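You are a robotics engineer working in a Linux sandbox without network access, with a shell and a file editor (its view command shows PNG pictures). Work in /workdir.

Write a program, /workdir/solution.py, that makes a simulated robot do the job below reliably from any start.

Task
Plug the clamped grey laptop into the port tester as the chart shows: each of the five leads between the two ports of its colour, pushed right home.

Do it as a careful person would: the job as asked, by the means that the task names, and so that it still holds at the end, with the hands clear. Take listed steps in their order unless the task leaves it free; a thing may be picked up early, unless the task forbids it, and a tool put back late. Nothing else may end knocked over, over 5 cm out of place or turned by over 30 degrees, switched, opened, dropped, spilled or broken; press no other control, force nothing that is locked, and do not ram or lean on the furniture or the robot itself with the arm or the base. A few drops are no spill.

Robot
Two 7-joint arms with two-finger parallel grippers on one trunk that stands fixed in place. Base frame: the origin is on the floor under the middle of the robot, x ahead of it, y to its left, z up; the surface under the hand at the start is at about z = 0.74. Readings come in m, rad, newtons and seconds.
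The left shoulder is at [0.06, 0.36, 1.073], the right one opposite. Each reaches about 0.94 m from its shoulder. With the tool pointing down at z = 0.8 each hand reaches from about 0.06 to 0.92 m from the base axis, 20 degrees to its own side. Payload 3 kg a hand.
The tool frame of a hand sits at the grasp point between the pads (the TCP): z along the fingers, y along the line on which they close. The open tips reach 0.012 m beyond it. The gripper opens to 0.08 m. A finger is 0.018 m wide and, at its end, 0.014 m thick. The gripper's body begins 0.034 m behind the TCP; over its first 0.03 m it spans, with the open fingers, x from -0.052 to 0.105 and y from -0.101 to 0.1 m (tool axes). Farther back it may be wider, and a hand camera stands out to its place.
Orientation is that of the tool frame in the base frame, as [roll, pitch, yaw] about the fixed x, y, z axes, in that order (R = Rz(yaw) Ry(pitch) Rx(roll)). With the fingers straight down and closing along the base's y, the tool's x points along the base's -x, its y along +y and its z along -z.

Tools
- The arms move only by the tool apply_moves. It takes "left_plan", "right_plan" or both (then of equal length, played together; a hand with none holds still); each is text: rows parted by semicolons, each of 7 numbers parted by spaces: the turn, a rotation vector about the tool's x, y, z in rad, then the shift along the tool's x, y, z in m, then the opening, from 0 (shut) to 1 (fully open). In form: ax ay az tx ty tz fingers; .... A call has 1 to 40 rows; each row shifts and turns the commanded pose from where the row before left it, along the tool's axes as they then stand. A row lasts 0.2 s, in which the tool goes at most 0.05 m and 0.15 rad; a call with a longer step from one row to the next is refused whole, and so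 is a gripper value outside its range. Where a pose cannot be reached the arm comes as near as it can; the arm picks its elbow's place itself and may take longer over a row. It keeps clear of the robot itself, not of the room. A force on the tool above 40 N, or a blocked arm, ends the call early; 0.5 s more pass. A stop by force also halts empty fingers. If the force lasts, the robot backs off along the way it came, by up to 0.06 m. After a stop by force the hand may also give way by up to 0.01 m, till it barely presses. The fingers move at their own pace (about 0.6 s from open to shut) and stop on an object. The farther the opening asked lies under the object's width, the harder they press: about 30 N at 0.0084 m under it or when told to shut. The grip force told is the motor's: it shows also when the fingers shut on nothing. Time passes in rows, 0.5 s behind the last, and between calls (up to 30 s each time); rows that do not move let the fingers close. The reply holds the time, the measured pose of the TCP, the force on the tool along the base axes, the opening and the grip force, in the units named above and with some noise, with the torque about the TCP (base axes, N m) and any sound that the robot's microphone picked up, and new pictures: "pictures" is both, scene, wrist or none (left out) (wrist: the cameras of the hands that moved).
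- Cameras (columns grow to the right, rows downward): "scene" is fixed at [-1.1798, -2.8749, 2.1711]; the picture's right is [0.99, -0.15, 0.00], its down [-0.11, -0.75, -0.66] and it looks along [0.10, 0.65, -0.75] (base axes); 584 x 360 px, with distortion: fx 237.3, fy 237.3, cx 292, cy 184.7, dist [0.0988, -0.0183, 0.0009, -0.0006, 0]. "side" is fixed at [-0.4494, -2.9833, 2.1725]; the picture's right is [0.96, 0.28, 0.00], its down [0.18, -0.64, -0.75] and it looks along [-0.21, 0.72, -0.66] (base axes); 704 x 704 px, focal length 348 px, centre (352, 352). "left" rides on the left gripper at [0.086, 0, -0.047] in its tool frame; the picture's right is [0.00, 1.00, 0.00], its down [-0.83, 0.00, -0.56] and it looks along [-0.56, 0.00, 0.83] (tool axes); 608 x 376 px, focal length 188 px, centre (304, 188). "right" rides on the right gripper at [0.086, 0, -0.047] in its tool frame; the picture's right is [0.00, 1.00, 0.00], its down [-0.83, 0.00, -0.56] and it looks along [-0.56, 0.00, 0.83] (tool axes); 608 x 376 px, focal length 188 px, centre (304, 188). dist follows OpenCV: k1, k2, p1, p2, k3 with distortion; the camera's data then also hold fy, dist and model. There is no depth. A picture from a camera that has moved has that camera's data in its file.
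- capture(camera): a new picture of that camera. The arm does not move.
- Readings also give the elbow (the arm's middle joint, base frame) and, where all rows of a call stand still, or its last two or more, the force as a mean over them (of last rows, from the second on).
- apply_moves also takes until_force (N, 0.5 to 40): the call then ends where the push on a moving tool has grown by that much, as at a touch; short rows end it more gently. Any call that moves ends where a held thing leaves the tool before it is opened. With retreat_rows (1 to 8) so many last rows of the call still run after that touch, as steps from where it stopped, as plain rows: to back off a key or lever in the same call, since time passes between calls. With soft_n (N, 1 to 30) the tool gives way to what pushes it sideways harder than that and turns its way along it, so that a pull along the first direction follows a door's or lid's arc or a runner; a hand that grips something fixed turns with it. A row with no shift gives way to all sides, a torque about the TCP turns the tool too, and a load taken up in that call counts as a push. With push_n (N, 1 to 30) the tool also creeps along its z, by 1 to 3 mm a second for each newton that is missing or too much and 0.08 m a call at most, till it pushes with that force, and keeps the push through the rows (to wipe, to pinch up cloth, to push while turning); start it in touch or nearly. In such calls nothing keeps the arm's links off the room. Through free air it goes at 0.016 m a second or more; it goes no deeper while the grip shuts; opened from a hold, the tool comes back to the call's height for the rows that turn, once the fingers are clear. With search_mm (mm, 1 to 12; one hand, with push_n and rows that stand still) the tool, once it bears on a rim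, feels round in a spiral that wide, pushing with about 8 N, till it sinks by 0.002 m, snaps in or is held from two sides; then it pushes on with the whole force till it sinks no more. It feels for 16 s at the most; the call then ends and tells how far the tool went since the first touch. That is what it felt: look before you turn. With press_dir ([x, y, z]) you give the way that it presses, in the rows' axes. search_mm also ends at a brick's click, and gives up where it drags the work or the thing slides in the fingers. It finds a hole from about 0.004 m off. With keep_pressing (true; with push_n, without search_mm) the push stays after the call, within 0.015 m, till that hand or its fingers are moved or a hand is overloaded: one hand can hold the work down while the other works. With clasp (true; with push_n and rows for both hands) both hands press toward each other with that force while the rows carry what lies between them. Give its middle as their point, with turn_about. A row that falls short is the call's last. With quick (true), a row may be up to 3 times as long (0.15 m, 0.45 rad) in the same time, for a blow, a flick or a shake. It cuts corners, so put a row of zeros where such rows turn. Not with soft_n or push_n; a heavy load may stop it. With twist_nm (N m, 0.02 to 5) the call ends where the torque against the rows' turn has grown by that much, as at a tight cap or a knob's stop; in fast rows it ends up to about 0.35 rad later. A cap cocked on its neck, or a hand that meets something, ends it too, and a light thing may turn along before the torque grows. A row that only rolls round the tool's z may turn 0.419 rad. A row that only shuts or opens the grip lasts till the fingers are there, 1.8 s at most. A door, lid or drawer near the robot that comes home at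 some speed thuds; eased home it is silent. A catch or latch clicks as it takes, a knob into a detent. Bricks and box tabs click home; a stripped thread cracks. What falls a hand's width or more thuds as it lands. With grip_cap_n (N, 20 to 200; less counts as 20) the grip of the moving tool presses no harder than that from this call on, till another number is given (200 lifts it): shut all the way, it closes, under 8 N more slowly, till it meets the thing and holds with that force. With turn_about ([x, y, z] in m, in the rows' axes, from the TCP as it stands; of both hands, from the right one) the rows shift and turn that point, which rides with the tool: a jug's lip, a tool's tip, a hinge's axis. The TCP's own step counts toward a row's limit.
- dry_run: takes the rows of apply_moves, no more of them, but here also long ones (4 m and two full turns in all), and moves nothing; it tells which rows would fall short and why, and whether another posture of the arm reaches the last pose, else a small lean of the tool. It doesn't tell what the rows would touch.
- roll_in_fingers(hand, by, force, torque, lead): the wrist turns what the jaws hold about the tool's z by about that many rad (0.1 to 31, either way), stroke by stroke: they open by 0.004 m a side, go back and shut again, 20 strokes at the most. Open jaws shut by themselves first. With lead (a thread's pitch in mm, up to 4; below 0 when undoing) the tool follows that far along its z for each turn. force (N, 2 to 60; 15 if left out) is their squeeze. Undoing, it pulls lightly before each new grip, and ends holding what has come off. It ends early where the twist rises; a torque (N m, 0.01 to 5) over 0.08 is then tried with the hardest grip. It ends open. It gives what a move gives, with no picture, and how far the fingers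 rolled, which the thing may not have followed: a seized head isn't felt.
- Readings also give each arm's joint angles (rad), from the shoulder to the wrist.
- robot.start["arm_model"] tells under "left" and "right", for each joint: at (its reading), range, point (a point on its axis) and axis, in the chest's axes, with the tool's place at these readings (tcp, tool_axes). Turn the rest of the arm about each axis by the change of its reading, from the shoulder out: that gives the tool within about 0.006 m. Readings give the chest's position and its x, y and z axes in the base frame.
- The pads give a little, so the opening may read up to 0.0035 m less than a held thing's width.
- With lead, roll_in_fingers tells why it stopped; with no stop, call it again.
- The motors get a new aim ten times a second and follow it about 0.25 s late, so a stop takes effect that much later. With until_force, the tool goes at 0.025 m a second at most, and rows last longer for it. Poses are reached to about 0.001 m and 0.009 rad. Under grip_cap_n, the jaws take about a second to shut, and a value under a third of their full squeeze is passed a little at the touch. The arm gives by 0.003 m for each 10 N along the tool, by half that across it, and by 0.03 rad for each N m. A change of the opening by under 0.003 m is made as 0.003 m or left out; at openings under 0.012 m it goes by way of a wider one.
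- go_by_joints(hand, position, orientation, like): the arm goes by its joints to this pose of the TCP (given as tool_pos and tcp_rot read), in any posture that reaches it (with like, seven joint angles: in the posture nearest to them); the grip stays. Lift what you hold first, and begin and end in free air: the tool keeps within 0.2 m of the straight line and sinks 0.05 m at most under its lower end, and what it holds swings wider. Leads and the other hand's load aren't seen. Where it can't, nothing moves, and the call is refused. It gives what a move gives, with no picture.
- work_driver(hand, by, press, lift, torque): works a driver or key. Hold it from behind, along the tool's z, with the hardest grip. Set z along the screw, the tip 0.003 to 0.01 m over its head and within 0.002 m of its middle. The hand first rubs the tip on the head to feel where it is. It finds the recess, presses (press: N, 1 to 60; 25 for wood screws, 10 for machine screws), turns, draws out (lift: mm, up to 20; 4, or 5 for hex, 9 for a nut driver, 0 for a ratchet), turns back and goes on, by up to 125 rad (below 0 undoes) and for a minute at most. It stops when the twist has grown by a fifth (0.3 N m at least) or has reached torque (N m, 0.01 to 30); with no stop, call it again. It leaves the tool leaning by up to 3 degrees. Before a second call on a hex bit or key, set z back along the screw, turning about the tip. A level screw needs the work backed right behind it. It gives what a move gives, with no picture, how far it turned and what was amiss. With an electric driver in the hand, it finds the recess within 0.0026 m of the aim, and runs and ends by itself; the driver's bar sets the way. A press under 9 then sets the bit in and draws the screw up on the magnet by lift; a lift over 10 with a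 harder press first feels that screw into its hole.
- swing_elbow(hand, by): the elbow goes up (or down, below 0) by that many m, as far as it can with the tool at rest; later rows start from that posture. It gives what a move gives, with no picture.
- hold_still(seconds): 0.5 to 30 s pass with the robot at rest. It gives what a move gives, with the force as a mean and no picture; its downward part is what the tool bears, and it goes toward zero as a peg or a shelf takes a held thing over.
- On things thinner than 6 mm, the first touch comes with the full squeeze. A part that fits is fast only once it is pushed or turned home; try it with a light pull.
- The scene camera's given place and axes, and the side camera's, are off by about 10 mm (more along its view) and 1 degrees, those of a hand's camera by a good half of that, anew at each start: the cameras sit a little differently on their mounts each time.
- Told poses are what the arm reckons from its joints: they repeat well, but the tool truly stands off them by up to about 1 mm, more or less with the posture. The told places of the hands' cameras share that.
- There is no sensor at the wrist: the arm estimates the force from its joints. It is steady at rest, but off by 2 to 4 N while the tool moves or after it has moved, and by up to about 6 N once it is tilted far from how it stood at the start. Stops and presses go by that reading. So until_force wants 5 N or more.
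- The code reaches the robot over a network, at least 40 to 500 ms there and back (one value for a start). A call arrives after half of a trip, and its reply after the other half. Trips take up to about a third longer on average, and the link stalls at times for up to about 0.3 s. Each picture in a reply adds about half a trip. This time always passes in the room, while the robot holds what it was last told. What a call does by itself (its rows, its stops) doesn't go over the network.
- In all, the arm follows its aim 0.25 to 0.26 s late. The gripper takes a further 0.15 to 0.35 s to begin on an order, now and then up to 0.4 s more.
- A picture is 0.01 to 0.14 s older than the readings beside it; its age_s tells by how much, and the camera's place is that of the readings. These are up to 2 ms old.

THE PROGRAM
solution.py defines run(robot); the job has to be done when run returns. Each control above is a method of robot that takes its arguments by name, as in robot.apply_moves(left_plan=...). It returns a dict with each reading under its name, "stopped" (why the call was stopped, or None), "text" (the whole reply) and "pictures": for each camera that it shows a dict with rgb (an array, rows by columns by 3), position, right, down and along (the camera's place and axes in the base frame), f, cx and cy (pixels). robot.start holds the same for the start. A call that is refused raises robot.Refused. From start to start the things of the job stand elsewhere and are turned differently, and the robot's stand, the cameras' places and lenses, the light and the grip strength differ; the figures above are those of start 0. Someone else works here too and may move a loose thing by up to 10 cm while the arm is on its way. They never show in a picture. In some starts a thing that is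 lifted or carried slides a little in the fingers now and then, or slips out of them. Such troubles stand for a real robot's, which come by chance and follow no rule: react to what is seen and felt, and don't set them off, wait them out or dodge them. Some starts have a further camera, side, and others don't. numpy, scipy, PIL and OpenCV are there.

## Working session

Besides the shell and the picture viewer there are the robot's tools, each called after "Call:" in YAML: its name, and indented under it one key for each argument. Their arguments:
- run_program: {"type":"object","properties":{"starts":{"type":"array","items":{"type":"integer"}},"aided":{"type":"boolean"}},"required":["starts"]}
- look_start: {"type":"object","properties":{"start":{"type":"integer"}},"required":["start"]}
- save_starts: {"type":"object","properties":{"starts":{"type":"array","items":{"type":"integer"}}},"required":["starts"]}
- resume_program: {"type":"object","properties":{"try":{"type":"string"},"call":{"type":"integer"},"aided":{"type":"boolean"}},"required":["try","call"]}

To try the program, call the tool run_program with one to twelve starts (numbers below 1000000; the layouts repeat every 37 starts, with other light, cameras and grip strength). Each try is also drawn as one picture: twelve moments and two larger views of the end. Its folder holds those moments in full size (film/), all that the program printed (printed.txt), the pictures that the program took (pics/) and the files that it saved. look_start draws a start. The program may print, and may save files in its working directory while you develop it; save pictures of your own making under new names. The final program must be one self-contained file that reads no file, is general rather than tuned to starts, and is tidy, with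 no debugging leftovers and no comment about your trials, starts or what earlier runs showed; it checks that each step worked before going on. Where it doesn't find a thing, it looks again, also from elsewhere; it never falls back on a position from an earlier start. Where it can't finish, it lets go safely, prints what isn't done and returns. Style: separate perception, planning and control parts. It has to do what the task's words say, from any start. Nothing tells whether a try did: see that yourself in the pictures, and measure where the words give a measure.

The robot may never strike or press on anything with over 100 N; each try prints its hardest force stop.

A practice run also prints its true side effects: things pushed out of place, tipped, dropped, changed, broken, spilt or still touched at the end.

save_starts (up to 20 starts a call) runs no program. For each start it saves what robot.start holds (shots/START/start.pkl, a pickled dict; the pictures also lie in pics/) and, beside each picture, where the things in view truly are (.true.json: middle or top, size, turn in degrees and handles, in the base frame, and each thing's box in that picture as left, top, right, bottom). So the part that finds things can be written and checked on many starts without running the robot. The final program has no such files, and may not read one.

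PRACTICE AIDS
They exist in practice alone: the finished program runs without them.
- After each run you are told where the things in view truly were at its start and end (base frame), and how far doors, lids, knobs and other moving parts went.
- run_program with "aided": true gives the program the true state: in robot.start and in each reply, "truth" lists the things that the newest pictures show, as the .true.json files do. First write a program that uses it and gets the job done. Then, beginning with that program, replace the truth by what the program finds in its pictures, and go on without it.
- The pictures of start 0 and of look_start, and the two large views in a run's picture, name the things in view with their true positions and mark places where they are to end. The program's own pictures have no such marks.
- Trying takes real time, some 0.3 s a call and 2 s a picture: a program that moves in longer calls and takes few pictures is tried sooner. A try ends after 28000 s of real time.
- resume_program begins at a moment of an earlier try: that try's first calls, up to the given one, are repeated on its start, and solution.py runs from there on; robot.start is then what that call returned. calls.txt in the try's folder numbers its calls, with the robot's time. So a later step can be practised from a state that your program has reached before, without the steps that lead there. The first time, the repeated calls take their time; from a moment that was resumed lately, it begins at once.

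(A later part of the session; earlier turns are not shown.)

Call:
run_program:
  starts: [1,18,26,27,32,24,2,35]
  aided: true

```text
start 1: the program ran to its end; ended at 470 s after 296 calls; force stops 0; side effects: none; picture: runs/019_start1/film.png
truly, at the start (base frame, m): yellow power lead middle [0.449, 0.113, 0.743]; yellow power plug middle [0.494, -0.011, 0.745], turned -149.0 degrees; yellow power plug middle [0.461, -0.03, 0.745], turned -149.0 degrees; blue network lead middle [0.403, -0.223, 0.745]; blue network plug middle [0.503, -0.12, 0.747], turned -35.0 degrees; blue network plug middle [0.474, -0.1, 0.747], turned -30.0 degrees; red screen lead middle [0.383, 0.167, 0.743]; red screen plug middle [0.424, 0.033, 0.745], turned -170.0 degrees; red screen plug middle [0.387, 0.026, 0.745], turned -170.0 degrees; white data lead middle [0.355, -0.226, 0.744]; white data plug middle [0.4, -0.093, 0.745], turned -17.0 degrees; port test chart middle [0.786, -0.235, 0.873], turned -90.0 degrees
truly, at the end (base frame, m): yellow power lead middle [0.469, 0.042, 0.763]; yellow power plug middle [0.564, 0.21, 0.792], turned -90.0 degrees; yellow power plug middle [0.564, -0.138, 0.792], turned -90.0 degrees; blue network lead middle [0.454, 0.025, 0.759]; blue network plug middle [0.566, -0.096, 0.792], turned -90.0 degrees; blue network plug middle [0.566, 0.168, 0.792], turned -89.0 degrees; red screen lead middle [0.491, -0.07, 0.761]; red screen plug middle [0.563, 0.126, 0.792], turned -88.0 degrees; red screen plug middle [0.563, -0.264, 0.792], turned -89.0 degrees; white data lead middle [0.488, -0.064, 0.77]; white data plug middle [0.563, 0.084, 0.792], turned -89.0 degrees; white data plug middle [0.563, -0.179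, 0.793], turned -91.0 degrees; green sound lead middle [0.461, -0.105, 0.766]; green sound plug middle [0.567, 0.042, 0.792], turned -89.0 degrees; green sound plug middle [0.567, -0.222, 0.792], turned -90.0 degrees

start 18: the program ran to its end; ended at 852 s after 529 calls; force stops 4, the hardest at 68 N; side effects: none; picture: runs/019_start18/film.png
truly, at the start (base frame, m): yellow power lead middle [0.772, 0.175, 0.786]; yellow power plug middle [0.71, 0.064, 0.745], turned 143.0 degrees; yellow power plug middle [0.68, 0.087, 0.745], turned 143.0 degrees; blue network lead middle [0.747, -0.194, 0.743]; blue network plug middle [0.701, -0.059, 0.747], turned 26.0 degrees; blue network plug middle [0.667, -0.076, 0.747], turned 26.0 degrees; red screen lead middle [0.625, 0.301, 0.743]; red screen plug middle [0.646, 0.162, 0.745], turned -179.0 degrees; red screen plug middle [0.608, 0.161, 0.745], turned -179.0 degrees; white data lead middle [0.517, -0.049, 0.743]; white data plug middle [0.579, 0.078, 0.745], turned -18.0 degrees; white data plug middle [0.543, 0.089, 0.745], turned -18.0 degrees; green sound lead middle [0.52, 0.311, 0.742]; green sound plug middle [0.532, 0.168, 0.745], turned 177.0 degrees; green sound plug middle [0.494, 0.17, 0.745], turned 177.0 degrees
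truly, at the end (base frame, m): yellow power lead middle [0.661, 0.198, 0.766]; yellow power plug middle [0.763, 0.359, 0.792], turned -88.0 degrees; yellow power plug middle [0.763, 0.012, 0.792], turned -89.0 degrees; blue network lead middle [0.645, 0.201, 0.765]; blue network plug middle [0.765, 0.055, 0.792], turned -92.0 degrees; blue network plug middle [0.766, 0.317, 0.792], turned -88.0 degrees; red screen lead middle [0.708, 0.057, 0.79]; red screen plug middle [0.762, 0.274, 0.792], turned -85.0 degrees; red screen plug middle [0.763, -0.114, 0.792], turned -90.0 degrees; white data lead middle [0.645, 0.1, 0.765]; white data plug middle [0.763, -0.03, 0.792], turned -91.0 degrees; white data plug middle [0.763, 0.233, 0.791], turned -89.0 degrees; green sound lead middle [0.646, 0.058, 0.767]; green sound plug middle [0.767, 0.192, 0.792], turned -90.0 degrees; green sound plug middle [0.767, -0.072, 0.792], turned -90.0 degrees

start 26: the program ran to its end; ended at 2359 s after 1300 calls; force stops 19, the hardest at 66 N; side effects: none; picture: runs/019_start26/film.png
truly, at the start (base frame, m): yellow power lead middle [0.668, 0.208, 0.743]; yellow power plug middle [0.666, 0.067, 0.745], turned 171.0 degrees; yellow power plug middle [0.628, 0.073, 0.745], turned 171.0 degrees; blue network lead middle [0.741, -0.107, 0.794]; blue network plug middle [0.711, 0.008, 0.747], turned 32.0 degrees; blue network plug middle [0.679, -0.012, 0.748], turned 32.0 degrees; red screen lead middle [0.617, 0.052, 0.743]; red screen plug middle [0.66, -0.082, 0.745], turned 161.0 degrees; red screen plug middle [0.624, -0.069, 0.745], turned 161.0 degrees; white data lead middle [0.575, -0.276, 0.743]; white data plug middle [0.541, -0.14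, 0.745], turned 22.0 degrees; white data plug middle [0.506, -0.154, 0.745], turned 22.0 degrees; green sound lead middle [0.566, 0.142, 0.744]; green sound plug middle [0.583, 0.001, 0.745], turned 145.0 degrees; green sound plug middle [0.552, 0.022, 0.745], turned 145.0 degrees
truly, at the end (base frame, m): yellow power lead middle [0.694, 0.033, 0.765]; yellow power plug middle [0.713, -0.138, 0.791], turned -89.0 degrees; yellow power plug middle [0.713, 0.21, 0.792], turned -90.0 degrees; blue network lead middle [0.657, 0.045, 0.774]; blue network plug middle [0.716, -0.096, 0.792], turned 92.0 degrees; blue network plug middle [0.601, 0.137, 0.747], turned -160.0 degrees; red screen lead middle [0.648, 0.021, 0.776]; red screen plug middle [0.585, -0.159, 0.745], turned 40.0 degrees; red screen plug middle [0.713, 0.126, 0.791], turned -90.0 degrees; white data lead middle [0.667, -0.005, 0.771]; white data plug middle [0.711, -0.178, 0.791], turned -97.0 degrees; white data plug middle [0.756, 0.037, 0.819], turned -89.0 degrees; green sound lead middle [0.631, -0.041, 0.783]; green sound plug middle [0.717, -0.222, 0.792], turned -90.0 degrees; green sound plug middle [0.715, 0.042, 0.792], turned -91.0 degrees
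The left arm keeps its posture: it found no way there; nothing moved
The left arm keeps its posture: it found no way there; nothing moved
The left arm keeps its posture: it found no way there; nothing moved
Not done: the yellow lead is not in the laptop.
Not done: the blue lead is not in the laptop.
Not done: the red lead is not in the tester.
Not done: the white lead is not in the laptop.

start 27: the program ran to its end; ended at 520 s after 345 calls; force stops 0; side effects: none; picture: runs/019_start27/film.png
truly, at the start (base frame, m): yellow power lead middle [0.631, 0.229, 0.743]; yellow power plug middle [0.668, 0.094, 0.745], turned -173.0 degrees; yellow power plug middle [0.63, 0.089, 0.745], turned -173.0 degrees; blue network lead middle [0.689, -0.101, 0.743]; blue network plug middle [0.724, 0.033, 0.747], turned 32.0 degrees; blue network plug middle [0.691, 0.013, 0.747], turned 32.0 degrees; red screen lead middle [0.532, 0.277, 0.743]; red screen plug middle [0.57, 0.136, 0.745], turned -168.0 degrees; red screen plug middle [0.532, 0.143, 0.745], turned -170.0 degrees; white data lead middle [0.516, -0.188, 0.743]; white data plug middle [0.513, -0.047, 0.745], turned 9.0 degrees; white data plug middle [0.475, -0.053, 0.745], turned 9.0 degrees; green sound lead middle [0.468, 0.233, 0.742]; green sound plug middle [0.477, 0.092, 0.745], turned 177.0 degrees; green sound plug middle [0.437, 0.092, 0.745], turned 174.0 degrees; port test chart middle [0.936, -0.181, 0.873], turned -91.0 degrees
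truly, at the end (base frame, m): yellow power lead middle [0.615, 0.087, 0.767]; yellow power plug middle [0.714, 0.26, 0.792], turned -89.0 degrees; yellow power plug middle [0.714, -0.088, 0.792], turned -91.0 degrees; blue network lead middle [0.601, 0.093, 0.762]; blue network plug middle [0.716, -0.046, 0.792], turned -90.0 degrees; blue network plug middle [0.716, 0.218, 0.792], turned -90.0 degrees; red screen lead middle [0.628, -0.018, 0.772]; red screen plug middle [0.713, 0.176, 0.793], turned -89.0 degrees; red screen plug middle [0.713, -0.213, 0.792], turned -91.0 degrees; white data lead middle [0.609, 0.009, 0.773]; white data plug middle [0.713, 0.134, 0.792], turned -90.0 degrees; white data plug middle [0.713, -0.129, 0.792], turned -92.0 degrees; green sound lead middle [0.597, -0.039, 0.765]; green sound plug middle [0.717, 0.092, 0.792], turned -90.0 degrees; green sound plug middle [0.717, -0.172, 0.792], turned -90.0 degrees

start 32: the program ran to its end; ended at 624 s after 376 calls; force stops 1, the hardest at 47 N; side effects: none; picture: runs/019_start32/film.png
truly, at the start (base frame, m): yellow power lead middle [0.457, 0.131, 0.746]; yellow power plug middle [0.567, 0.034, 0.746], turned -132.0 degrees; yellow power plug middle [0.527, 0.018, 0.747], turned -136.0 degrees; blue network lead middle [0.723, -0.083, 0.806]; blue network plug middle [0.649, -0.009, 0.747], turned 34.0 degrees; blue network plug middle [0.617, -0.03, 0.747], turned 34.0 degrees; red screen lead middle [0.525, 0.067, 0.743]; red screen plug middle [0.463, -0.058, 0.745], turned 147.0 degrees; red screen plug middle [0.431, -0.038, 0.745], turned 145.0 degrees; white data lead middle [0.466, -0.27, 0.743]; white data plug middle [0.461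, -0.13, 0.745], turned 10.0 degrees; green sound lead middle [0.398, 0.246, 0.743]; port test chart middle [0.847, -0.225, 0.873], turned -90.0 degrees
truly, at the end (base frame, m): yellow power lead middle [0.512, 0.037, 0.775]; yellow power plug middle [0.614, 0.21, 0.792], turned -89.0 degrees; yellow power plug middle [0.614, -0.138, 0.792], turned -90.0 degrees; blue network lead middle [0.523, 0.055, 0.778]; blue network plug middle [0.615, -0.095, 0.792], turned 87.0 degrees; blue network plug middle [0.616, 0.167, 0.792], turned -88.0 degrees; red screen lead middle [0.543, -0.066, 0.776]; red screen plug middle [0.613, 0.126, 0.792], turned -90.0 degrees; red screen plug middle [0.613, -0.264, 0.792], turned 88.0 degrees; white data lead middle [0.495, -0.05, 0.767]; white data plug middle [0.613, -0.18, 0.792], turned -91.0 degrees; white data plug middle [0.613, 0.084, 0.792], turned -89.0 degrees; green sound lead middle [0.516, -0.088, 0.773]; green sound plug middle [0.617, -0.222, 0.792], turned -90.0 degrees; green sound plug middle [0.617, 0.042, 0.792], turned -90.0 degrees

start 24: the program ran to its end; ended at 486 s after 334 calls; force stops 0; side effects: none; picture: runs/019_start24/film.png
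truly, at the start (base frame, m): yellow power lead middle [0.596, 0.259, 0.743]; yellow power plug middle [0.643, 0.126, 0.745], turned -168.0 degrees; yellow power plug middle [0.606, 0.118, 0.745], turned -168.0 degrees; blue network lead middle [0.561, -0.222, 0.743]; blue network plug middle [0.589, -0.079, 0.747], turned -7.0 degrees; blue network plug middle [0.563, -0.084, 0.747], turned -5.0 degrees; red screen lead middle [0.417, 0.305, 0.743]; red screen plug middle [0.516, 0.201, 0.745], turned -147.0 degrees; red screen plug middle [0.482, 0.184, 0.745], turned -148.0 degrees; white data lead middle [0.506, -0.088, 0.743]; white data plug middle [0.516, 0.052, 0.745], turned 4.0 degrees; white data plug middle [0.478, 0.051, 0.745], turned 6.0 degrees; green sound lead middle [0.355, 0.324, 0.73]; green sound plug middle [0.426, 0.206, 0.745], turned -144.0 degrees; green sound plug middle [0.392, 0.187, 0.745], turned 118.0 degrees
truly, at the end (base frame, m): yellow power lead middle [0.563, 0.137, 0.765]; yellow power plug middle [0.663, 0.31, 0.792], turned -88.0 degrees; yellow power plug middle [0.663, -0.037, 0.792], turned -92.0 degrees; blue network lead middle [0.545, 0.133, 0.763]; blue network plug middle [0.666, 0.004, 0.792], turned -90.0 degrees; blue network plug middle [0.666, 0.268, 0.792], turned -89.0 degrees; red screen lead middle [0.599, 0.037, 0.787]; red screen plug middle [0.663, 0.226, 0.792], turned 92.0 degrees; red screen plug middle [0.663, -0.163, 0.792], turned -91.0 degrees; white data lead middle [0.545, 0.051, 0.763]; white data plug middle [0.663, -0.08, 0.792], turned -90.0 degrees; white data plug middle [0.662, 0.185, 0.791], turned -91.0 degrees; green sound lead middle [0.563, 0.012, 0.776]; green sound plug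 middle [0.667, -0.122, 0.792], turned -86.0 degrees; green sound plug middle [0.667, 0.142, 0.792], turned 140.0 degrees
The left arm keeps its posture: it found no way there; nothing moved

start 2: the program ran to its end; ended at 338 s after 220 calls; force stops 0; side effects: none; picture: runs/019_start2/film.png
truly, at the start (base frame, m): yellow power lead middle [0.724, 0.218, 0.743]; yellow power plug middle [0.686, 0.083, 0.745], turned 157.0 degrees; yellow power plug middle [0.651, 0.098, 0.745], turned 157.0 degrees; blue network lead middle [0.617, -0.165, 0.743]; blue network plug middle [0.627, -0.023, 0.747], turned 3.0 degrees; blue network plug middle [0.59, -0.025, 0.747], turned 3.0 degrees; red screen lead middle [0.581, 0.262, 0.743]; red screen plug middle [0.57, 0.122, 0.745], turned 168.0 degrees; red screen plug middle [0.533, 0.13, 0.745], turned 168.0 degrees; white data lead middle [0.459, -0.134, 0.743]; white data plug middle [0.521, -0.008, 0.745], turned -18.0 degrees; white data plug middle [0.485, 0.004, 0.745], turned -18.0 degrees; green sound lead middle [0.461, 0.384, 0.742]; green sound plug middle [0.477, 0.242, 0.745], turned 179.0 degrees; green sound plug middle [0.439, 0.242, 0.745], turned 179.0 degrees
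truly, at the end (base frame, m): yellow power lead middle [0.619, 0.176, 0.768]; yellow power plug middle [0.713, 0.359, 0.792], turned -87.0 degrees; yellow power plug middle [0.713, 0.013, 0.792], turned -92.0 degrees; blue network lead middle [0.595, 0.186, 0.767]; blue network plug middle [0.716, 0.054, 0.792], turned -91.0 degrees; blue network plug middle [0.716, 0.318, 0.792], turned -89.0 degrees; red screen lead middle [0.629, 0.089, 0.773]; red screen plug middle [0.713, 0.276, 0.792], turned -90.0 degrees; red screen plug middle [0.713, -0.114, 0.793], turned -91.0 degrees; white data lead middle [0.594, 0.101, 0.768]; white data plug middle [0.713, -0.029, 0.792], turned -91.0 degrees; white data plug middle [0.713, 0.234, 0.793], turned -89.0 degrees; green sound lead middle [0.595, 0.061, 0.769]; green sound plug middle [0.717, 0.192, 0.792], turned -90.0 degrees; green sound plug middle [0.717, -0.072, 0.792], turned -90.0 degrees

start 35: the program ran to its end; ended at 470 s after 315 calls; force stops 0; side effects: none; picture: runs/019_start35/film.png
truly, at the start (base frame, m): yellow power lead middle [0.718, 0.095, 0.743]; yellow power plug middle [0.645, -0.026, 0.745], turned 141.0 degrees; yellow power plug middle [0.615, -0.002, 0.745], turned 141.0 degrees; blue network lead middle [0.627, -0.314, 0.743]; blue network plug middle [0.663, -0.176, 0.747], turned -7.0 degrees; blue network plug middle [0.625, -0.172, 0.747], turned -7.0 degrees; red screen lead middle [0.436, 0.061, 0.743]; red screen plug middle [0.481, -0.072, 0.745], turned -169.0 degrees; red screen plug middle [0.444, -0.079, 0.745], turned -169.0 degrees; white data lead middle [0.421, -0.287, 0.742]; white data plug middle [0.496, -0.167, 0.745], turned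 -24.0 degrees; white data plug middle [0.461, -0.152, 0.745], turned -24.0 degrees; green sound lead middle [0.544, 0.134, 0.742]; green sound plug middle [0.557, -0.008, 0.745], turned 178.0 degrees; green sound plug middle [0.519, -0.007, 0.745], turned 178.0 degrees; port test chart middle [0.947, -0.225, 0.873], turned -90.0 degrees
truly, at the end (base frame, m): yellow power lead middle [0.615, 0.037, 0.773]; yellow power plug middle [0.714, 0.21, 0.792], turned -85.0 degrees; yellow power plug middle [0.714, -0.137, 0.792], turned -92.0 degrees; blue network lead middle [0.596, 0.035, 0.763]; blue network plug middle [0.716, -0.095, 0.792], turned -91.0 degrees; blue network plug middle [0.716, 0.168, 0.792], turned -90.0 degrees; red screen lead middle [0.649, -0.069, 0.785]; red screen plug middle [0.713, -0.263, 0.792], turned -92.0 degrees; red screen plug middle [0.713, 0.126, 0.792], turned -88.0 degrees; white data lead middle [0.594, -0.051, 0.765]; white data plug middle [0.713, -0.179, 0.792], turned -91.0 degrees; white data plug middle [0.713, 0.084, 0.792], turned -89.0 degrees; green sound lead middle [0.597, -0.092, 0.77]; green sound plug middle [0.717, 0.042, 0.792], turned -90.0 degrees; green sound plug middle [0.717, -0.222, 0.792], turned -90.0 degrees
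```

```bash
cd /workdir; ls runs | tail -20; python3 dev/brief.py runs/019_start26 | cut -c1-260
```

```text
014_start0
014_start3
015_start0
015_start13
016_start0
016_start6
017_start0
017_start1
017_start13
017_start6
018_start1
018_start6
019_start1
019_start18
019_start2
019_start24
019_start26
019_start27
019_start32
019_start35
== runs/019_start26
 1 v14 n9 drag blu L r [-.048 .012] h120 y-77 t15 c4.0 g3.1(-39,-7 p5 e4) laid3.1 OK
 2 v17 n9 park yel L l [-.062 .094] h-99 y36 t.3 c3.1 q0.95 g10.9(6,-10 p0) <STOP lay_down stopped in row 21 (left hand): the arm was blocked (forearm on something outside); the commanded pose is now the mea> laid10.9 OK ELBOW0.447
 3 v21 n9 drag red L l [-.067 -.054] h-108 y-88 t15 c2.7 g2.7(40,-9 p0) laid2.7 OK
 4 v24 n8 inse red T r [-.165 -.13] h-84 y-62 t0 c2.4 q0.87 g21.5(-3,-2 p-20 e21) c21.1(-3,-2 p-20 e21) sear(-4,-2 p-21 e19 @-8,0,8) FAIL
 5 v30 n8 inse yel T r [-.175 .106] h138 y138 t0 c2.5 q0.92 H3 g10.9(-1,-8 p-12 e9) c10.9(-0,-8 p-11 e9) sear(-1,-7 p-14 e10 @-4,0,5) regr(-0,-0 p-13 e10 @-4,-0,4) firm(-1,-0 p-13 e10 @-4,-0,4) behi! OK
 6 v39 n7 inse yel L l [-.122 .1] h-132 y-150 t0 c0.6 q0.95 g11.3(4,-7 p1) c11.3(3,-7 p1) sear! OK
 7 v45 n6 drag gre T l [-.181 .04] h-120 y-104 t0 c2.9 g2.3(40,-9 p0) laid2.3 OK
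 8 v48 n5 drag red T l [-.089 -.077] h-69 y-32 t0 c4.5 H18 H18 H4 g3.1(83,-12 p0) laid3.1 OK
 9 v51 n6 inse red L l [-.089 -.082] h-24 y-46 t15 c1.3 q0.95 g20.3(8,-6 p-8 e7) c20.3(8,-6 p-7 e8) sear(7,-7 p-11 e8 @-6,1,5) N19.9/20.3 N19.9/20.3 N19.9/20.3 N12.9/20.3 T12.9/10.5(2,-3 p11 e19) N3.1/10.5 T3.1/20.3(2,-4 p12 e9) c20.3(-0,-5 p1) sear! OK
10 v66 n5 inse red T r [-.064 -.198] h-45 y-27 t0 c2.0 q0.96 FAIL
11 v69 n5 drag red T r [-.057 -.199] h-48 y-90 t0 c4.2 g3.1(51,-3 p0 e13) laid3.1 OK
12 v72 n5 inse red T r [-.115 -.151] h-39 y-39 t0 c0.6 q0.97 g10.9(-1,-3 p0 e10) N3.5/10.9 T3.5/20.3(4,-1 p72 e35) c20.3(0,-4 p1) sear(0,-4 p-5 e4 @-4,0,2) regr(0,-3 p-4 e3 @-4,-0,1) firm! OK
13 v82 n4 inse blu L l [-.091 .005] h-114 y-96 t0 c4.8 q0.73 g13.3(-0,-4 p-12 e10) <STOP run stopped in row 8 (left hand): the force on the tool passed its limit at 49 N (the readings are from after the stop); the > <STOP run stopped in row 2 (left hand): the 
14 v88 n5 drag red T l [-.101 .151] h24 y-60 t0 c3.8 g0.0(46,-4 p-8 e12) FAIL
15 v91 n5 drag red T l [-.102 .15] h24 y-76 t0 c4.1 g0.0(71,-5 p-8 e12) FAIL
16 v94 n5 drag red T r [-.101 .151] h27 y127 t0 c4.9 g0.0(-50,-5 p-8 e12) FAIL
17 v97 n4 inse whi T r [-.179 -.116] h108 y108 t0 c0.0 q0.94 g16.0(1,-14 p0) c16.0(2,-13 p1) sear! OK
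18 v103 n4 drag red T r [-.101 .151] h24 y104 t0 c5.4 g0.0(-72,-5 p-8 e12) FAIL
19 v106 n3 inse whi L r [-.223 -.148] h105 y128 t.3 c0.8 q0.86 <STOP pick stopped in row 1 (right hand): the force on the tool passed its limit at 40 N (the readings are from after the stop); th> g0.0(11,-17 p1) FAIL
20 v110 n4 drag red T r [-.101 .151] h27 y168 t.3 c5.4 g0.0(-55,-7 p-6 e10) FAIL <STOP travel stopped in row 9 (right hand): the force on the tool passed its limit at 40 N (the readings are from after the stop) (>
21 v113 n4 park whi L r [-.22 -.137] h114 y122 t0 c1.6 q0.94 H6 g16.0(-0,-14 p0) laid16.0 OK
22 v117 n5 park red T r [-.178 -.134] h-9 y-9 t0 c1.5 q0.97 g20.3(-1,-10 p8 e6) laid20.3 OK
23 v121 n5 inse red T r [-.139 -.143] h0 y0 t0 c1.6 q0.96 g19.9(-0,-11 p9 e7) c19.9(-0,-11 p10 e8) sear! OK
24 v127 n4 inse whi L r [-.14 -.099] h144 y126 t.3 c5.1 q0.63 FAIL
25 v130 n4 park blu L l [-.115 .117] h114 y-21 t0 c3.3 q0.82 g13.3(-1,-7 p-6 e6) laid13.3 OK
26 v134 n1 inse gre T r [-.254 -.133] h-72 y-72 t0 c0.3 <HEARD pop, thud, thud> q0.94 FAIL POP <port red 0.7129> firm(-1,-20 p61 e35 @3,-1,-18) firm(-2,-2 p0 @-2,1,1) firm(1,-3 p1 @0,-0,-0) firm(-2,-3 p1 @0,-0,-0) firm(-0,-3 p0 @-0,-0,-0)
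27 v144 n3 inse blu T l [-.149 .358] h126 y90 t.3 c1.4 q0.94 g0.0(16,-19 p-2 e4) FAIL
28 v148 n3 park blu T l [-.15 .361] h123 y105 t0 c1.8 q0.95 g13.3(3,-8 p-8 e8) laid13.3 OK
29 v152 n3 inse blu T r [-.261 .217] h105 y105 t0 c0.3 q0.97 g13.3(-0,-6 p-2 e3) N7.0/13.3 T7.0/14.4(3,-2 p72 e35) c14.4(1,-5 p0) sear! OK
30 v160 n3 inse blu L l [-.064 .214] h21 y3 t.3 c1.0 q0.86 g17.5(-2,-6 p-11 e15) FAIL
31 v164 n2 park blu L l [-.067 .21] h12 y-6 t15 c2.4 q0.91 H9 H10 H4 g17.2(-0,-6 p-13 e16) FAIL
32 v168 n2 inse blu L l [-.068 .201] h3 y3 t15 c2.8 q0.87 g16.4(-2,-5 p-5 e10) c16.4(-1,-5 p-5 e10) sear(-3,-8 p0 e2 @-13,2,7) FAIL
33 v174 n1 park gre T l [-.26 -.134] h-78 y-78 t0 c1.5 q0.95 g9.4(4,-10 p0) laid9.0 OK
34 v178 n1 inse gre T r [-.2 -.103] h-18 y-18 t0 c0.5 q0.98 g9.0(0,-7 p-7 e6) c9.0(1,-7 p-7 e6) sear(1,-7 p-6 e4 @-8,0,2) regr(-2,-5 p2 e2 @-9,-0,-1) firm(-1,-5 p2 @-3,-0,-1) behi! OK
35 v187 n1 inse gre L r [-.225 -.084] h84 y84 t15 c0.5 q0.97 g9.0(3,-10 p1) c9.0(4,-10 p0) sear! OK
36 v193 n1
37 v195 n1
38 v197 n1
39 v199 n1
40 v199 n12 drag whi L r [-.32 -.191] h90 y90 t0 c5.2 g0.0(118,-4 p-21 e15) FAIL
41 v202 n1
42 v204 n1
43 v206 n1
44 v208 n1
45 v208 n10 drag whi L r [-.32 -.189] h90 y90 t0 c6.2 g0.0(163,-4 p-21 e15) FAIL
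46 v211 n1
47 v213 n1
48 v215 n1
49 v217 n1
50 v217 n10 drag whi L r [-.072 -.159] h17 y10 t0 c6.3 g2.3(152,-5 p-21 e15) <HEARD pop> laid2.3 OK POP <port red 0.07711> <port white 0>
51 v222 n3 inse whi L l [-.069 -.107] h-21 y-12 t.3 c2.0 q0.67 g16.0(5,-9 p-8 e6) c16.0(5,-9 p-8 e6) sear(5,-9 p-11 e9 @-5,-0,5) N16.0/16.0 N10.9/16.0 T10.9/9.4(4,-3 p11 e15) N3.5/9.4 T3.5/16.0(3,-4 p12 e9) c16.4(1,-5 p0) sear! OK
52 v235 n2 inse whi T r [-.1 -.152] h-63 y-47 t.3 c3.7 q0.84 H3 g16.0(1,-13 p-5 e6) c16.0(0,-14 p-6 e7) sear(-2,-15 p-13 e10 @-7,0,5) FAIL
53 v241 n2 drag whi T r [-.028 -.164] h-33 y-39 t0 c3.9 g3.5(119,-9 p0) <STOP lay_down stopped in row 7 (right hand): the force on the tool passed its limit at 46 N (the readings are from after the stop)> laid3.5 OK
54 v244 n3 drag whi T r [-.075 -.137] h-6 y-8 t0 c3.3 g6.6(55,-8 p0) FAIL
55 v247 n3 inse whi T r [-.075 -.133] h6 y-3 t0 c6.6
56 v249 n3 inse whi T r [-.072 -.135] h-3 y-3 t0 c3.3 q0.89 g16.0(-3,-9 p0) c16.0(-3,-9 p0) sear(-3,-9 p-2 e2 @-4,0,1) regr(0,-3 p-2 @-4,-0,1) firm! OK
57 v257 n2 drag red L l [-.041 .013] h6 y10 t15 c7.5
58 v259 n2 drag red L r [-.038 .012] h-9 y103 t0 c6.0
59 v261 n2 drag red L r [-.039 .013] h-9 y104 t0 c7.5
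60 v263 n2 drag red L r [-.039 .013] h-9 y104 t0 c7.6
61 v263 n12 drag blu L l [-.025 .086] h-5 y11 t.3 c11.0 H3 g0.0(41,-8 p13 e12) FAIL
62 v266 n2 drag red L l [-.04 .014] h3 y-79 t0 c6.5
63 v268 n2 drag red L l [-.037 .013] h-15 y20 t.3 c6.7
64 v270 n2 drag red L l [-.037 .014] h-15 y19 t0 c8.3
65 v272 n2 drag red L l [-.037 .013] h-15 y19 t0 c8.4
66 v272 n12 drag red L l [.005 -.094] h38 y0 t.3 c8.6 H3 g3.1(62,-5 p13 e15) <STOP lay_down stopped in row 5 (left hand): the force on the tool passed its limit at 58 N (the readings are from after the stop);> laid3.1 OK
67 v275 n2 drag red L r [-.04 .015] h9 y76 t0 c6.5
68 v277 n2 drag red L l [-.04 .015] h6 y56 t0 c7.1
69 v279 n2 drag red L r [-.037 .015] h-9 y77 t0 c9.0
70 v281 n2 drag red L l [-.037 .015] h-9 y65 t0 c9.0
71 v281 n12 drag red L r [.009 -.101] h10 y1 t15 c10.5 g2.3(105,-7 p13 e13) <HEARD pop> laid2.3 OK POP <port white 0.01492>
72 v286 n3 drag whi T r [-.098 -.158] h15 y10 t0 c3.2 g2.7(36,-9 p0) laid2.7 OK
73 v289 n3 inse whi T r [-.099 -.188] h0 y0 t0 c0.6 q0.91 g16.0(-1,-10 p0) c16.0(-0,-10 p1) sear! OK
74 v295 n2 inse red L l [-.186 -.072] h-33 y-55 t0 c3.2 q0.92 g21.5(-2,-7 p-1) <STOP insert stopped in row 9 (left hand): the force on the tool passed its limit at 59 N (the readings are from after the stop); t> c32.8(-26,-87 p4 e5) laid0.0 FAIL
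75 v300 n2 inse red L l [-.116 .087] h24 y24 t0 c0.5 q0.98 g19.9(1,-11 p7 e7) c19.9(1,-12 p7 e7) sear(0,-11 p6 e5 @-6,1,-1) N12.9/19.9 T12.9/10.5(3,-4 p12 e19) N3.5/10.1 T3.5/20.3(3,-4 p11 e9) c20.3(1,-5 p-1) sear! OK
76 v312 n1
77 v314 n1
78 v316 n1
79 v318 n1
80 v318 n8 drag blu L l [-.024 .082] h-26 y-2 t.3 c11.7 <HEARD pop> H11 H10 H10 FAIL POP <port white 0> <port white 0.667>
81 v322 n1
82 v324 n1
83 v326 n1
84 v328 n1
85 v328 n8 drag whi L l [-.187 -.03] h-124 y-135 t0 c6.1 g2.7(-190,2 p-23 e23) laid2.7 OK
86 v331 n1
87 v333 n1
88 v335 n1
89 v337 n1
90 v337 n12 drag whi L l [-.08 .064] h40 y37 t0 c6.3 g2.7(113,7 p-12 e19) laid2.7 OK
91 v340 n1
92 v342 n1
93 v344 n1
94 v346 n1
95 v346 n12 drag whi L l [-.084 .056] h-3 y11 t0 c7.1 g2.7(117,7 p-19 e23) laid2.7 OK
96 v349 n2 inse whi L l [-.14 -.001] h66 y66 t0 c0.5 q0.91 g16.4(-0,-7 p-2) c16.0(-0,-7 p-3 e2) sear! OK
97 v355 n1
98 v357 n1
99 v359 n1
100 v361 n1
101 v361 n4 drag blu L l [-.046 .06] h-67 y18 t.3 c25.3 g3.5(40,-9 p-3 e4) <HEARD pop> <STOP lay_down stopped in row 22 (left hand): the force on the tool passed its limit at 41 N (the readings are from after the stop)> <HEARD pop> laid3.1 OK POP <STOP travel 
102 v367 n2 inse red T r [-.075 -.085] h-54 y-32 t.3 c4.4 <STOP travel stopped in row 2 (left hand): the force on the tool passed its limit at 48 N (the readings are from after the stop); t> <hover not reached stop 2 (left passed its limit a> FAIL <STOP travel
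103 v369 n2 park red T l [-.075 -.086] h-54 y-49 t.3 c5.6 <STOP travel stopped in row 3 (left hand): the force on the tool passed its limit at 43 N (the readings are from after the stop); t>
104 v371 n2 park red T l [-.078 -.085] h-54 y-36 t.3 c6.7
105 v373 n2 park red T l [-.074 -.084] h-54 y-38 t.3 c5.6 <STOP travel stopped in row 3 (left hand): the force on the tool passed its limit at 47 N (the readings are from after the stop); t>
106 v375 n2 park red T l [-.074 -.084] h-54 y-38 t.3 c5.5
107 v375 n12 drag yel L l [-.003 .165] h-83 y-36 t.3 c8.2 q0.71 H3 g20.3(2,-13 p-1) laid21.5 OK
108 v379 n2 park blu L r [-.063 .143] h-135 y9 t.3 c4.2 q0.94 g14.8(-12,-9 p0) laid14.4 OK
109 v383 n2 inse blu L l [-.116 .165] h-90 y-63 t0 c1.6 q0.82 H4 g16.8(-5,-5 p20 e21) FAIL
```

```bash
cd /workdir; cat dev/src/10_head.py dev/src/40_plan.py
```

```text
"""Plug the laptop into the port tester: five leads, each between the two ports of its colour.

The two rows of ports are found with the hand cameras, which are calibrated on them. Then, plug by
plug, the table is surveyed, a grasp is planned, and the plug is picked up and pushed home until it
snaps. Plugs that can't be taken as they lie are first moved to a better place.
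"""
import itertools
from collections import Counter
from dataclasses import dataclass, field, replace

import cv2
import numpy as np
from scipy.optimize import least_squares, linear_sum_assignment, minimize
from scipy.spatial.transform import Rotation

# ----------------------------------------------------------------------------------------------
# Dimensions of the things and of the hand (m)
# ----------------------------------------------------------------------------------------------


@dataclass(frozen=True)
class Kind:
    """One sort of plug. Lengths run along its axis from the middle of the whole plug."""
    width: float
    height: float
    rear: float
    front: float
    tip: float
    hole: tuple
    round_nose: bool

    @property
    def on_side(self):
        return replace(self, width=self.height, height=self.width, hole=self.hole[::-1])

    @property
    def grip_place(self):
        """Where along it to hold the plug, so that the fingers stay off the face when it is home."""
        return min(-0.0005, self.front - FINGER_WIDTH / 2 - 0.0045)


KINDS = {
    'yellow': Kind(0.012, 0.011, -0.013, 0.014, 0.023, (0.0065, 0.0065), True),
    'blue': Kind(0.015, 0.014, -0.0135, 0.0115, 0.023, (0.0125, 0.009), False),
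    'red': Kind(0.021, 0.011, -0.013, 0.014, 0.0225, (0.015, 0.0055), False),
    'white': Kind(0.017, 0.010, -0.0125, 0.0145, 0.0225, (0.013, 0.0055), False),
    'green': Kind(0.010, 0.010, -0.015, 0.010, 0.0235, (0.0045, 0.0045), True),
}
COLOURS = tuple(KINDS)
SLEEVE_LENGTH = 0.010
CORD_RADIUS = 0.0021
CORD_LENGTH = 0.47

NOMINAL_TABLE_Z = 0.74
PORT_HEIGHT = 0.051
PORT_PITCH = 0.042
PLATE_SIZE = (0.031, 0.020)
DEVICE_HALF_WIDTH = 0.108
DEVICE_DEPTH = 0.12
DEVICE_TOP = 0.028
TABLE_DEPTH = 0.32
TABLE_MARGIN = 0.30
CORD_STEP = 0.005
PLUG_QUALITY = 0.66
CERTAIN_QUALITY = 0.88

SIDES = ('left', 'right')
OTHER = {'left': 'right', 'right': 'left'}
SHOULDERS = {'left': np.array([0.06, 0.36, 1.073]), 'right': np.array([0.06, -0.36, 1.073])}
FULL_OPENING = 0.08
FINGER_TIP = 0.012
FINGER_WIDTH = 0.018
FINGER_THICKNESS = 0.0145
GRIP_GIVE = 0.0008
UP = np.array([0.0, 0.0, 1.0])
FINGERS_DOWN = np.diag([-1.0, 1.0, -1.0])


def heading_vector(yaw):
    return np.array([np.cos(yaw), np.sin(yaw), 0.0])


def wrap(angle):
    return (angle + np.pi) % (2 * np.pi) - np.pi


def frame(yaw, pitch=0.0, roll=0.0):
    """Axes of a thing that points along yaw, nose up by pitch."""
    return Rotation.from_euler('ZYX', [yaw, -pitch, roll]).as_matrix()


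def box_corners(low, high):
    return np.array(list(itertools.product(*zip(low, high))))


@dataclass(frozen=True)
class Pose:
    """A hand with its fingers down and its camera looking along yaw.

    The tips are swung ahead by tilt, and then to the left by roll.
    """
    position: np.ndarray
    yaw: float = 0.0
    tilt: float = 0.0
    roll: float = 0.0

    @staticmethod
    def from_axes(position, axes):
        yaw, roll, dip = Rotation.from_matrix(axes @ FINGERS_DOWN).as_euler('ZXY')
        return Pose(position, yaw, -dip, roll)

    @property
    def angles(self):
        return np.array([self.yaw, self.tilt, self.roll])

    @property
    def axes(self):
        return frame(self.yaw, 0.0, self.roll) @ frame(0.0, self.tilt) @ FINGERS_DOWN

    def shifted(self, offset):
        return replace(self, position=self.position + offset)

    def at_height(self, z):
        return self.shifted(UP * (z - self.position[2]))


# ----------------------------------------------------------------------------------------------
# Planning
# ----------------------------------------------------------------------------------------------

SAG = 0.0012
CROSSING_COST = 1.5
DRAG_COST = 2.0
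FAIR_COST = 5.5


def outline(xs, ys, z):
    """Points along the sides of a rectangle in the tool's axes."""
    along_x, along_y = (np.linspace(low, high, int((high - low) / 0.012) + 2) for low, high in (xs, ys))
    return np.array([(x, y, z) for x in along_x for y in ys] + [(x, y, z) for x in xs for y in along_y])


HAND_POINTS = np.concatenate([
    outline((-0.022, 0.022), (-0.103, 0.103), -0.034),
    box_corners((-0.030, -0.103, -0.075), (0.030, 0.103, -0.075))[::2],
    box_corners((-0.052, -0.016, -0.085), (-0.030, 0.016, -0.040)),
    outline((0.060, 0.115), (-0.025, 0.025), -0.043)])


def finger_corners(opening):
    """The corners of the two fingers in the tool's axes."""
    corners = np.array([(side * FINGER_WIDTH / 2, opening / 2 + out, z) for side in (-1, 1) for out, z in
                        ((0, FINGER_TIP), (FINGER_THICKNESS, FINGER_TIP), (0, -0.034), (0.028, -0.034))])
    return corners, corners * (1, -1, 1)


def hand_points(openings):
    """Points on the outside of the hand, one set for each opening."""
    shut = np.concatenate([HAND_POINTS, *finger_corners(0.0)])
    spread = np.concatenate([HAND_POINTS, *finger_corners(1.0)]) - shut
    return shut + openings[:, None, None] * spread


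def clearance(points, devices):
    """For sets of points of a hand that comes down from above, the least room to a fixed thing."""
    room = np.min([points[..., 1] - min(device.centre[1] for device in devices),
                   max(device.centre[1] for device in devices) - points[..., 1]], axis=0) + TABLE_MARGIN
    for device in devices:
        x, y, z = np.moveaxis((points - device.centre) @ device.axes, -1, 0)
        room = np.minimum(room, DEVICE_DEPTH - 0.01 - x)
        for low, high in device.boxes():
            room = np.minimum(room, np.max([low[0] - x, low[1] - y, y - high[1], z - high[2]], axis=0))
    return room.min(-1)


def reach_cost(side, positions, yaw, tilt):
    """0 where an arm takes these poses with ease, rising to infinity at the end of its range."""
    wrist = positions - 0.21 * Pose(np.zeros(3), yaw, tilt).axes[:, 2] - SHOULDERS[side]
    distance = np.hypot(wrist[..., 0], wrist[..., 1])
    stretch = np.hypot(distance - 0.088, wrist[..., 2])
    twist = (yaw - np.arctan2(wrist[..., 1], wrist[..., 0])) * (1 if side == 'left' else -1)
    possible = ((stretch < 0.695) & (distance > 0.2) & (twist < np.radians(108))
                & (twist > np.radians(-195)) & (abs(yaw) < np.radians(172)))
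    return np.where(possible, np.maximum(stretch - 0.65, 0) * 20, np.inf)


@dataclass
class Grasp:
    """Where a hand comes down on a plug or its cord, and how far it is open then."""
    side: str
    pose: Pose
    opening: float
    width: float
    to_plug: np.ndarray
    backwards: bool
    cost: float


def grasps_at(point, heading, width, slips, survey, clutter, devices):
    """The best ways, for each hand, direction and tilt, to pinch a thing that lies along heading.

    The fingers may come down askew or off-centre: they turn and centre the thing as they shut,
    unless it is so wide that they catch it by its corners.
    """
    on_cord = width <= 2 * CORD_RADIUS
    skews = np.radians(np.linspace(-1, 1, 11) * (60 if on_cord else np.interp(width, (0.015, 0.021), (45, 27))))
    slip, aside, play = (values.ravel() for values in
                         np.meshgrid(slips, np.arange(-0.030, 0.031, 0.006), (0.003, 0.0055)))
    patch = level_grid(np.arange(-0.010, 0.0101, 0.002), np.arange(-0.058, 0.0581, 0.002), 0.0).reshape(-1, 3)
    best = {}
    for skew, backwards, tilt in itertools.product(skews, (False, True), (0.0, 0.15, 0.3)):
        yaw = wrap(heading + skew + np.pi * backwards)
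        level_axes, axes = frame(yaw), Pose(point, yaw, tilt).axes
        opening = FINGER_WIDTH * np.tan(abs(skew)) + width / np.cos(skew) + 2 * (abs(aside) + play)
        rise = survey.level + FINGER_TIP * np.cos(tilt) + FINGER_WIDTH / 2 * np.sin(tilt) - point[2]
        middles = point + np.outer(slip, heading_vector(heading)) + np.outer(aside, level_axes[:, 1])
        positions = middles + level_axes @ (-rise * np.tan(tilt), 0, rise)
        room = clearance(positions[:, None] + hand_points(opening) @ axes.T, devices)
        swept = abs(patch[:, 1]) < opening[:, None] / 2 + FINGER_THICKNESS + 0.002
        litter = (clutter[survey.cells(middles[:, None] + patch @ level_axes.T)] * swept).sum(1) / 8
        cost = (litter * (1 + on_cord) + (skew / 0.75) ** 2 + abs(aside) * 20 + tilt + abs(slip - slips[0]) * 150
                + np.maximum(0.012 - room, 0) * 70 + (play.max() - play) * 100)
        cost[(room < 0.003) | (opening > FULL_OPENING)] = np.inf
        for side in SIDES:
            total = cost + reach_cost(side, positions, yaw, tilt)
            i, key = total.argmin(), (side, backwards, tilt)
            if total[i] < (best[key].cost if key in best else np.inf):
                to_plug = np.array([rise * np.tan(tilt) + (slip[i] if backwards else -slip[i]), 0, -rise])
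                best[key] = Grasp(side, Pose(positions[i], yaw, tilt), opening[i], width, to_plug,
                                  backwards, float(total[i]))
    return list(best.values())


def holding_pose(grasp, position, heading):
    """The hand's pose that brings what it holds to this place and heading."""
    yaw = heading
    if grasp.backwards:
        yaw += np.pi if grasp.side == 'right' else -np.pi
    return Pose(position - frame(yaw) @ grasp.to_plug, yaw, grasp.pose.tilt)


def squared_grasp(grasp, colour):
    """The same hand's hold on a plug that is taken anew in the air, straight and well into the pads."""
    depth = 0.004
    ahead = depth * np.tan(grasp.pose.tilt) - KINDS[colour].grip_place
    return replace(grasp, to_plug=np.array([ahead, 0.0, -depth]), width=KINDS[colour].width)


def port_pose(grasp, device, colour, gap):
    """The hand's pose with the plug's nose this far before its port."""
    middle = device.port(colour) + device.axes @ (-gap - KINDS[colour].tip, 0.0, SAG)
    return holding_pose(grasp, middle, device.yaw)


def serving_side(device, colour):
    """The arm that is nearer to a port."""
    return min(SIDES, key=lambda side: np.linalg.norm(device.port(colour) - SHOULDERS[side]))


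@dataclass
class Step:
    """Take a plug and 'insert' it, 'park' it elsewhere, or 'drag' it there by its cord."""
    action: str
    plug: Plug
    device: Device
    grasp: Grasp
    parking: Pose
    cost: float


def destinations(plugs, devices):
    """Each loose plug of one lead with each device that it may go to, and what that choice costs.

    It is best to pair them so that the lead won't cross itself.
    """
    free = [device for device in devices if plugs[0].colour not in device.seated]
    if len(free) == 1:
        return [(plug, free[0], 0.0) for plug in plugs]
    if len(plugs) == 1 or plugs[0].hidden:
        return [(plug, device, abs(device.centre[1] - plug.position[1])) for plug in plugs for device in free]
    left = np.cross(UP, sum(heading_vector(plug.heading) for plug in plugs) + (0.3, 0, 0))
    return [(plug, device, CROSSING_COST * (rank != place))
            for rank, plug in enumerate(sorted(plugs, key=lambda plug: -plug.position @ left))
            for place, device in enumerate(free)]


def anchors_of(colour, devices):
    """The places where a lead's cord leaves its seated plugs."""
    return [device.port(colour) - device.axes[:, 0] * 0.05 for device in devices if colour in device.seated]


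def parking_pose(plug, device, grasp, lag, survey, clutter, devices):
    """Where to lay a plug down, held lag behind its middle, so that it can be taken squarely."""
    taker = serving_side(device, plug.colour)
    spots = level_grid(np.arange(survey.corner[0] + max(0.07, lag + 0.025), survey.face - 0.10, 0.01),
                       plug.position[1] + np.arange(-0.3, 0.3, 0.01), plug.position[2]).reshape(-1, 3)
    if not len(spots):
        return None, np.inf
    litter = cv2.GaussianBlur(cv2.blur(clutter + ~survey.seen, (60, 55)), (0, 0), 5)[survey.cells(spots)]
    base = litter * 25 + np.linalg.norm(spots - plug.position, axis=1) * 3 + abs(spots[:, 1] - device.centre[1])
    slack = CORD_LENGTH - lag - (0.12 if plug.hidden else 0.07)
    for anchor in anchors_of(plug.colour, devices):
        base[np.linalg.norm(spots - (0.03 + lag, 0, 0) - anchor, axis=1) > slack] = np.inf
    best = None, np.inf
    for heading in np.radians((0, -15, 15, -30, 30)):
        held = spots - heading_vector(heading) * lag
        pose = holding_pose(grasp, np.zeros(3), heading)
        cost = (base + abs(heading) + reach_cost(grasp.side, held + pose.position, pose.yaw, pose.tilt)
                + 2 * reach_cost(taker, spots, heading, 0.0))
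        if cost.min() < best[1]:
            place = pose.shifted(held[cost.argmin()]).at_height(grasp.pose.position[2])
            if clearance(place.position + HAND_POINTS @ place.axes.T, devices) > 0.005:
                best = place, float(cost.min())
    return best


def steps_by_body(plug, targets, survey, clutter, devices):
    """The steps that begin with a grasp on the plug itself."""
    slips = plug.shape.grip_place + np.array([0.0, -0.003, 0.002])
    for grasp in grasps_at(plug.position, plug.heading, plug.shape.width, slips, survey, clutter, devices):
        for device, choice in targets:
            parking, cost = parking_pose(plug, device, grasp, 0.0, survey, clutter, devices)
            yield Step('park', plug, device, grasp, parking, choice + grasp.cost + 1.2 + 0.3 * cost)
            if not grasp.backwards:
                pose = port_pose(grasp, device, plug.colour, -0.015)
                cost = float(reach_cost(grasp.side, pose.position, pose.yaw, pose.tilt))
                yield Step('insert', plug, device, grasp, parking, choice + grasp.cost + cost)


def steps_by_cord(plug, index, targets, survey, clutter, devices):
    """The steps that begin with a grasp on one point of the plug's cord."""
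    device, choice = min(targets, key=lambda target: target[1])
    lag = SLEEVE_LENGTH - plug.shape.rear + index * CORD_STEP
    run = plug.cord[index - 2] - plug.cord[index + 2]
    point = np.r_[plug.cord[index, :2], survey.level + CORD_RADIUS]
    hanging = sum(max(0.0, 0.13 - np.linalg.norm(point - anchor)) for anchor in anchors_of(plug.colour, devices))
    for grasp in grasps_at(point, np.arctan2(run[1], run[0]), 2 * CORD_RADIUS, (0.0,), survey, clutter, devices):
        parking, cost = parking_pose(plug, device, grasp, lag, survey, clutter, devices)
        yield Step('drag', plug, device, grasp, parking,
                   choice + grasp.cost + DRAG_COST + 8 * lag + 40 * hanging + 0.3 * cost)


def setback_cost(step, history):
    """What speaks against a step because its like has been tried before, above all at that place."""
    cost = 0.0
    for earlier, failed in history:
        if (earlier.plug.colour, earlier.action) == (step.plug.colour, step.action):
            cost += 0.15
            if np.linalg.norm(earlier.grasp.pose.position - step.grasp.pose.position) < 0.03:
                alike = abs(wrap(earlier.grasp.pose.yaw - step.grasp.pose.yaw)) < 0.3
                cost += (1.0 if failed else 0.5) * (1 + alike)
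    return cost


def best_step_for(plugs, survey, devices, history):
    """The cheapest way to get on with one lead, or None."""
    def cheapest(steps):
        steps = [replace(step, cost=step.cost + setback_cost(step, history) + max(0, 0.9 - step.plug.quality) * 3)
                 for step in steps]
        return min([step for step in [best, *steps] if step and np.isfinite(step.cost)],
                   key=lambda step: step.cost, default=None)

    best, pairs = None, destinations(plugs, devices)
    work = [(plug, [pair[1:] for pair in pairs if pair[0] is plug], survey.clutter(plug)) for plug in plugs]
    for plug, targets, clutter in work:
        if not plug.hidden:
            best = cheapest(steps_by_body(plug, targets, survey, clutter, devices))
    for index in range(3, 40, 3):
        for plug, targets, clutter in work:
            floor = DRAG_COST + 8 * index * CORD_STEP + 0.8
            if index < len(plug.cord) - 3 and (best is None or best.cost > floor):
                best = cheapest(steps_by_cord(plug, index, targets, survey, clutter, devices))
    return best


def choose_step(leads, survey, devices, history):
    """The next thing to do. Begun leads come first, then those that seated leads would cover."""
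    def urgency(plugs):
        begun = any(plugs[0].colour in device.seated for device in devices)
        return -begun, -max(plug.position[0] for plug in plugs)

    choices = []
    for plugs in sorted(leads, key=urgency):
        if step := best_step_for(plugs, survey, devices, history):
            choices.append(step)
            if step.cost < FAIR_COST:
                break
    return min(choices, key=lambda step: step.cost, default=None)
```

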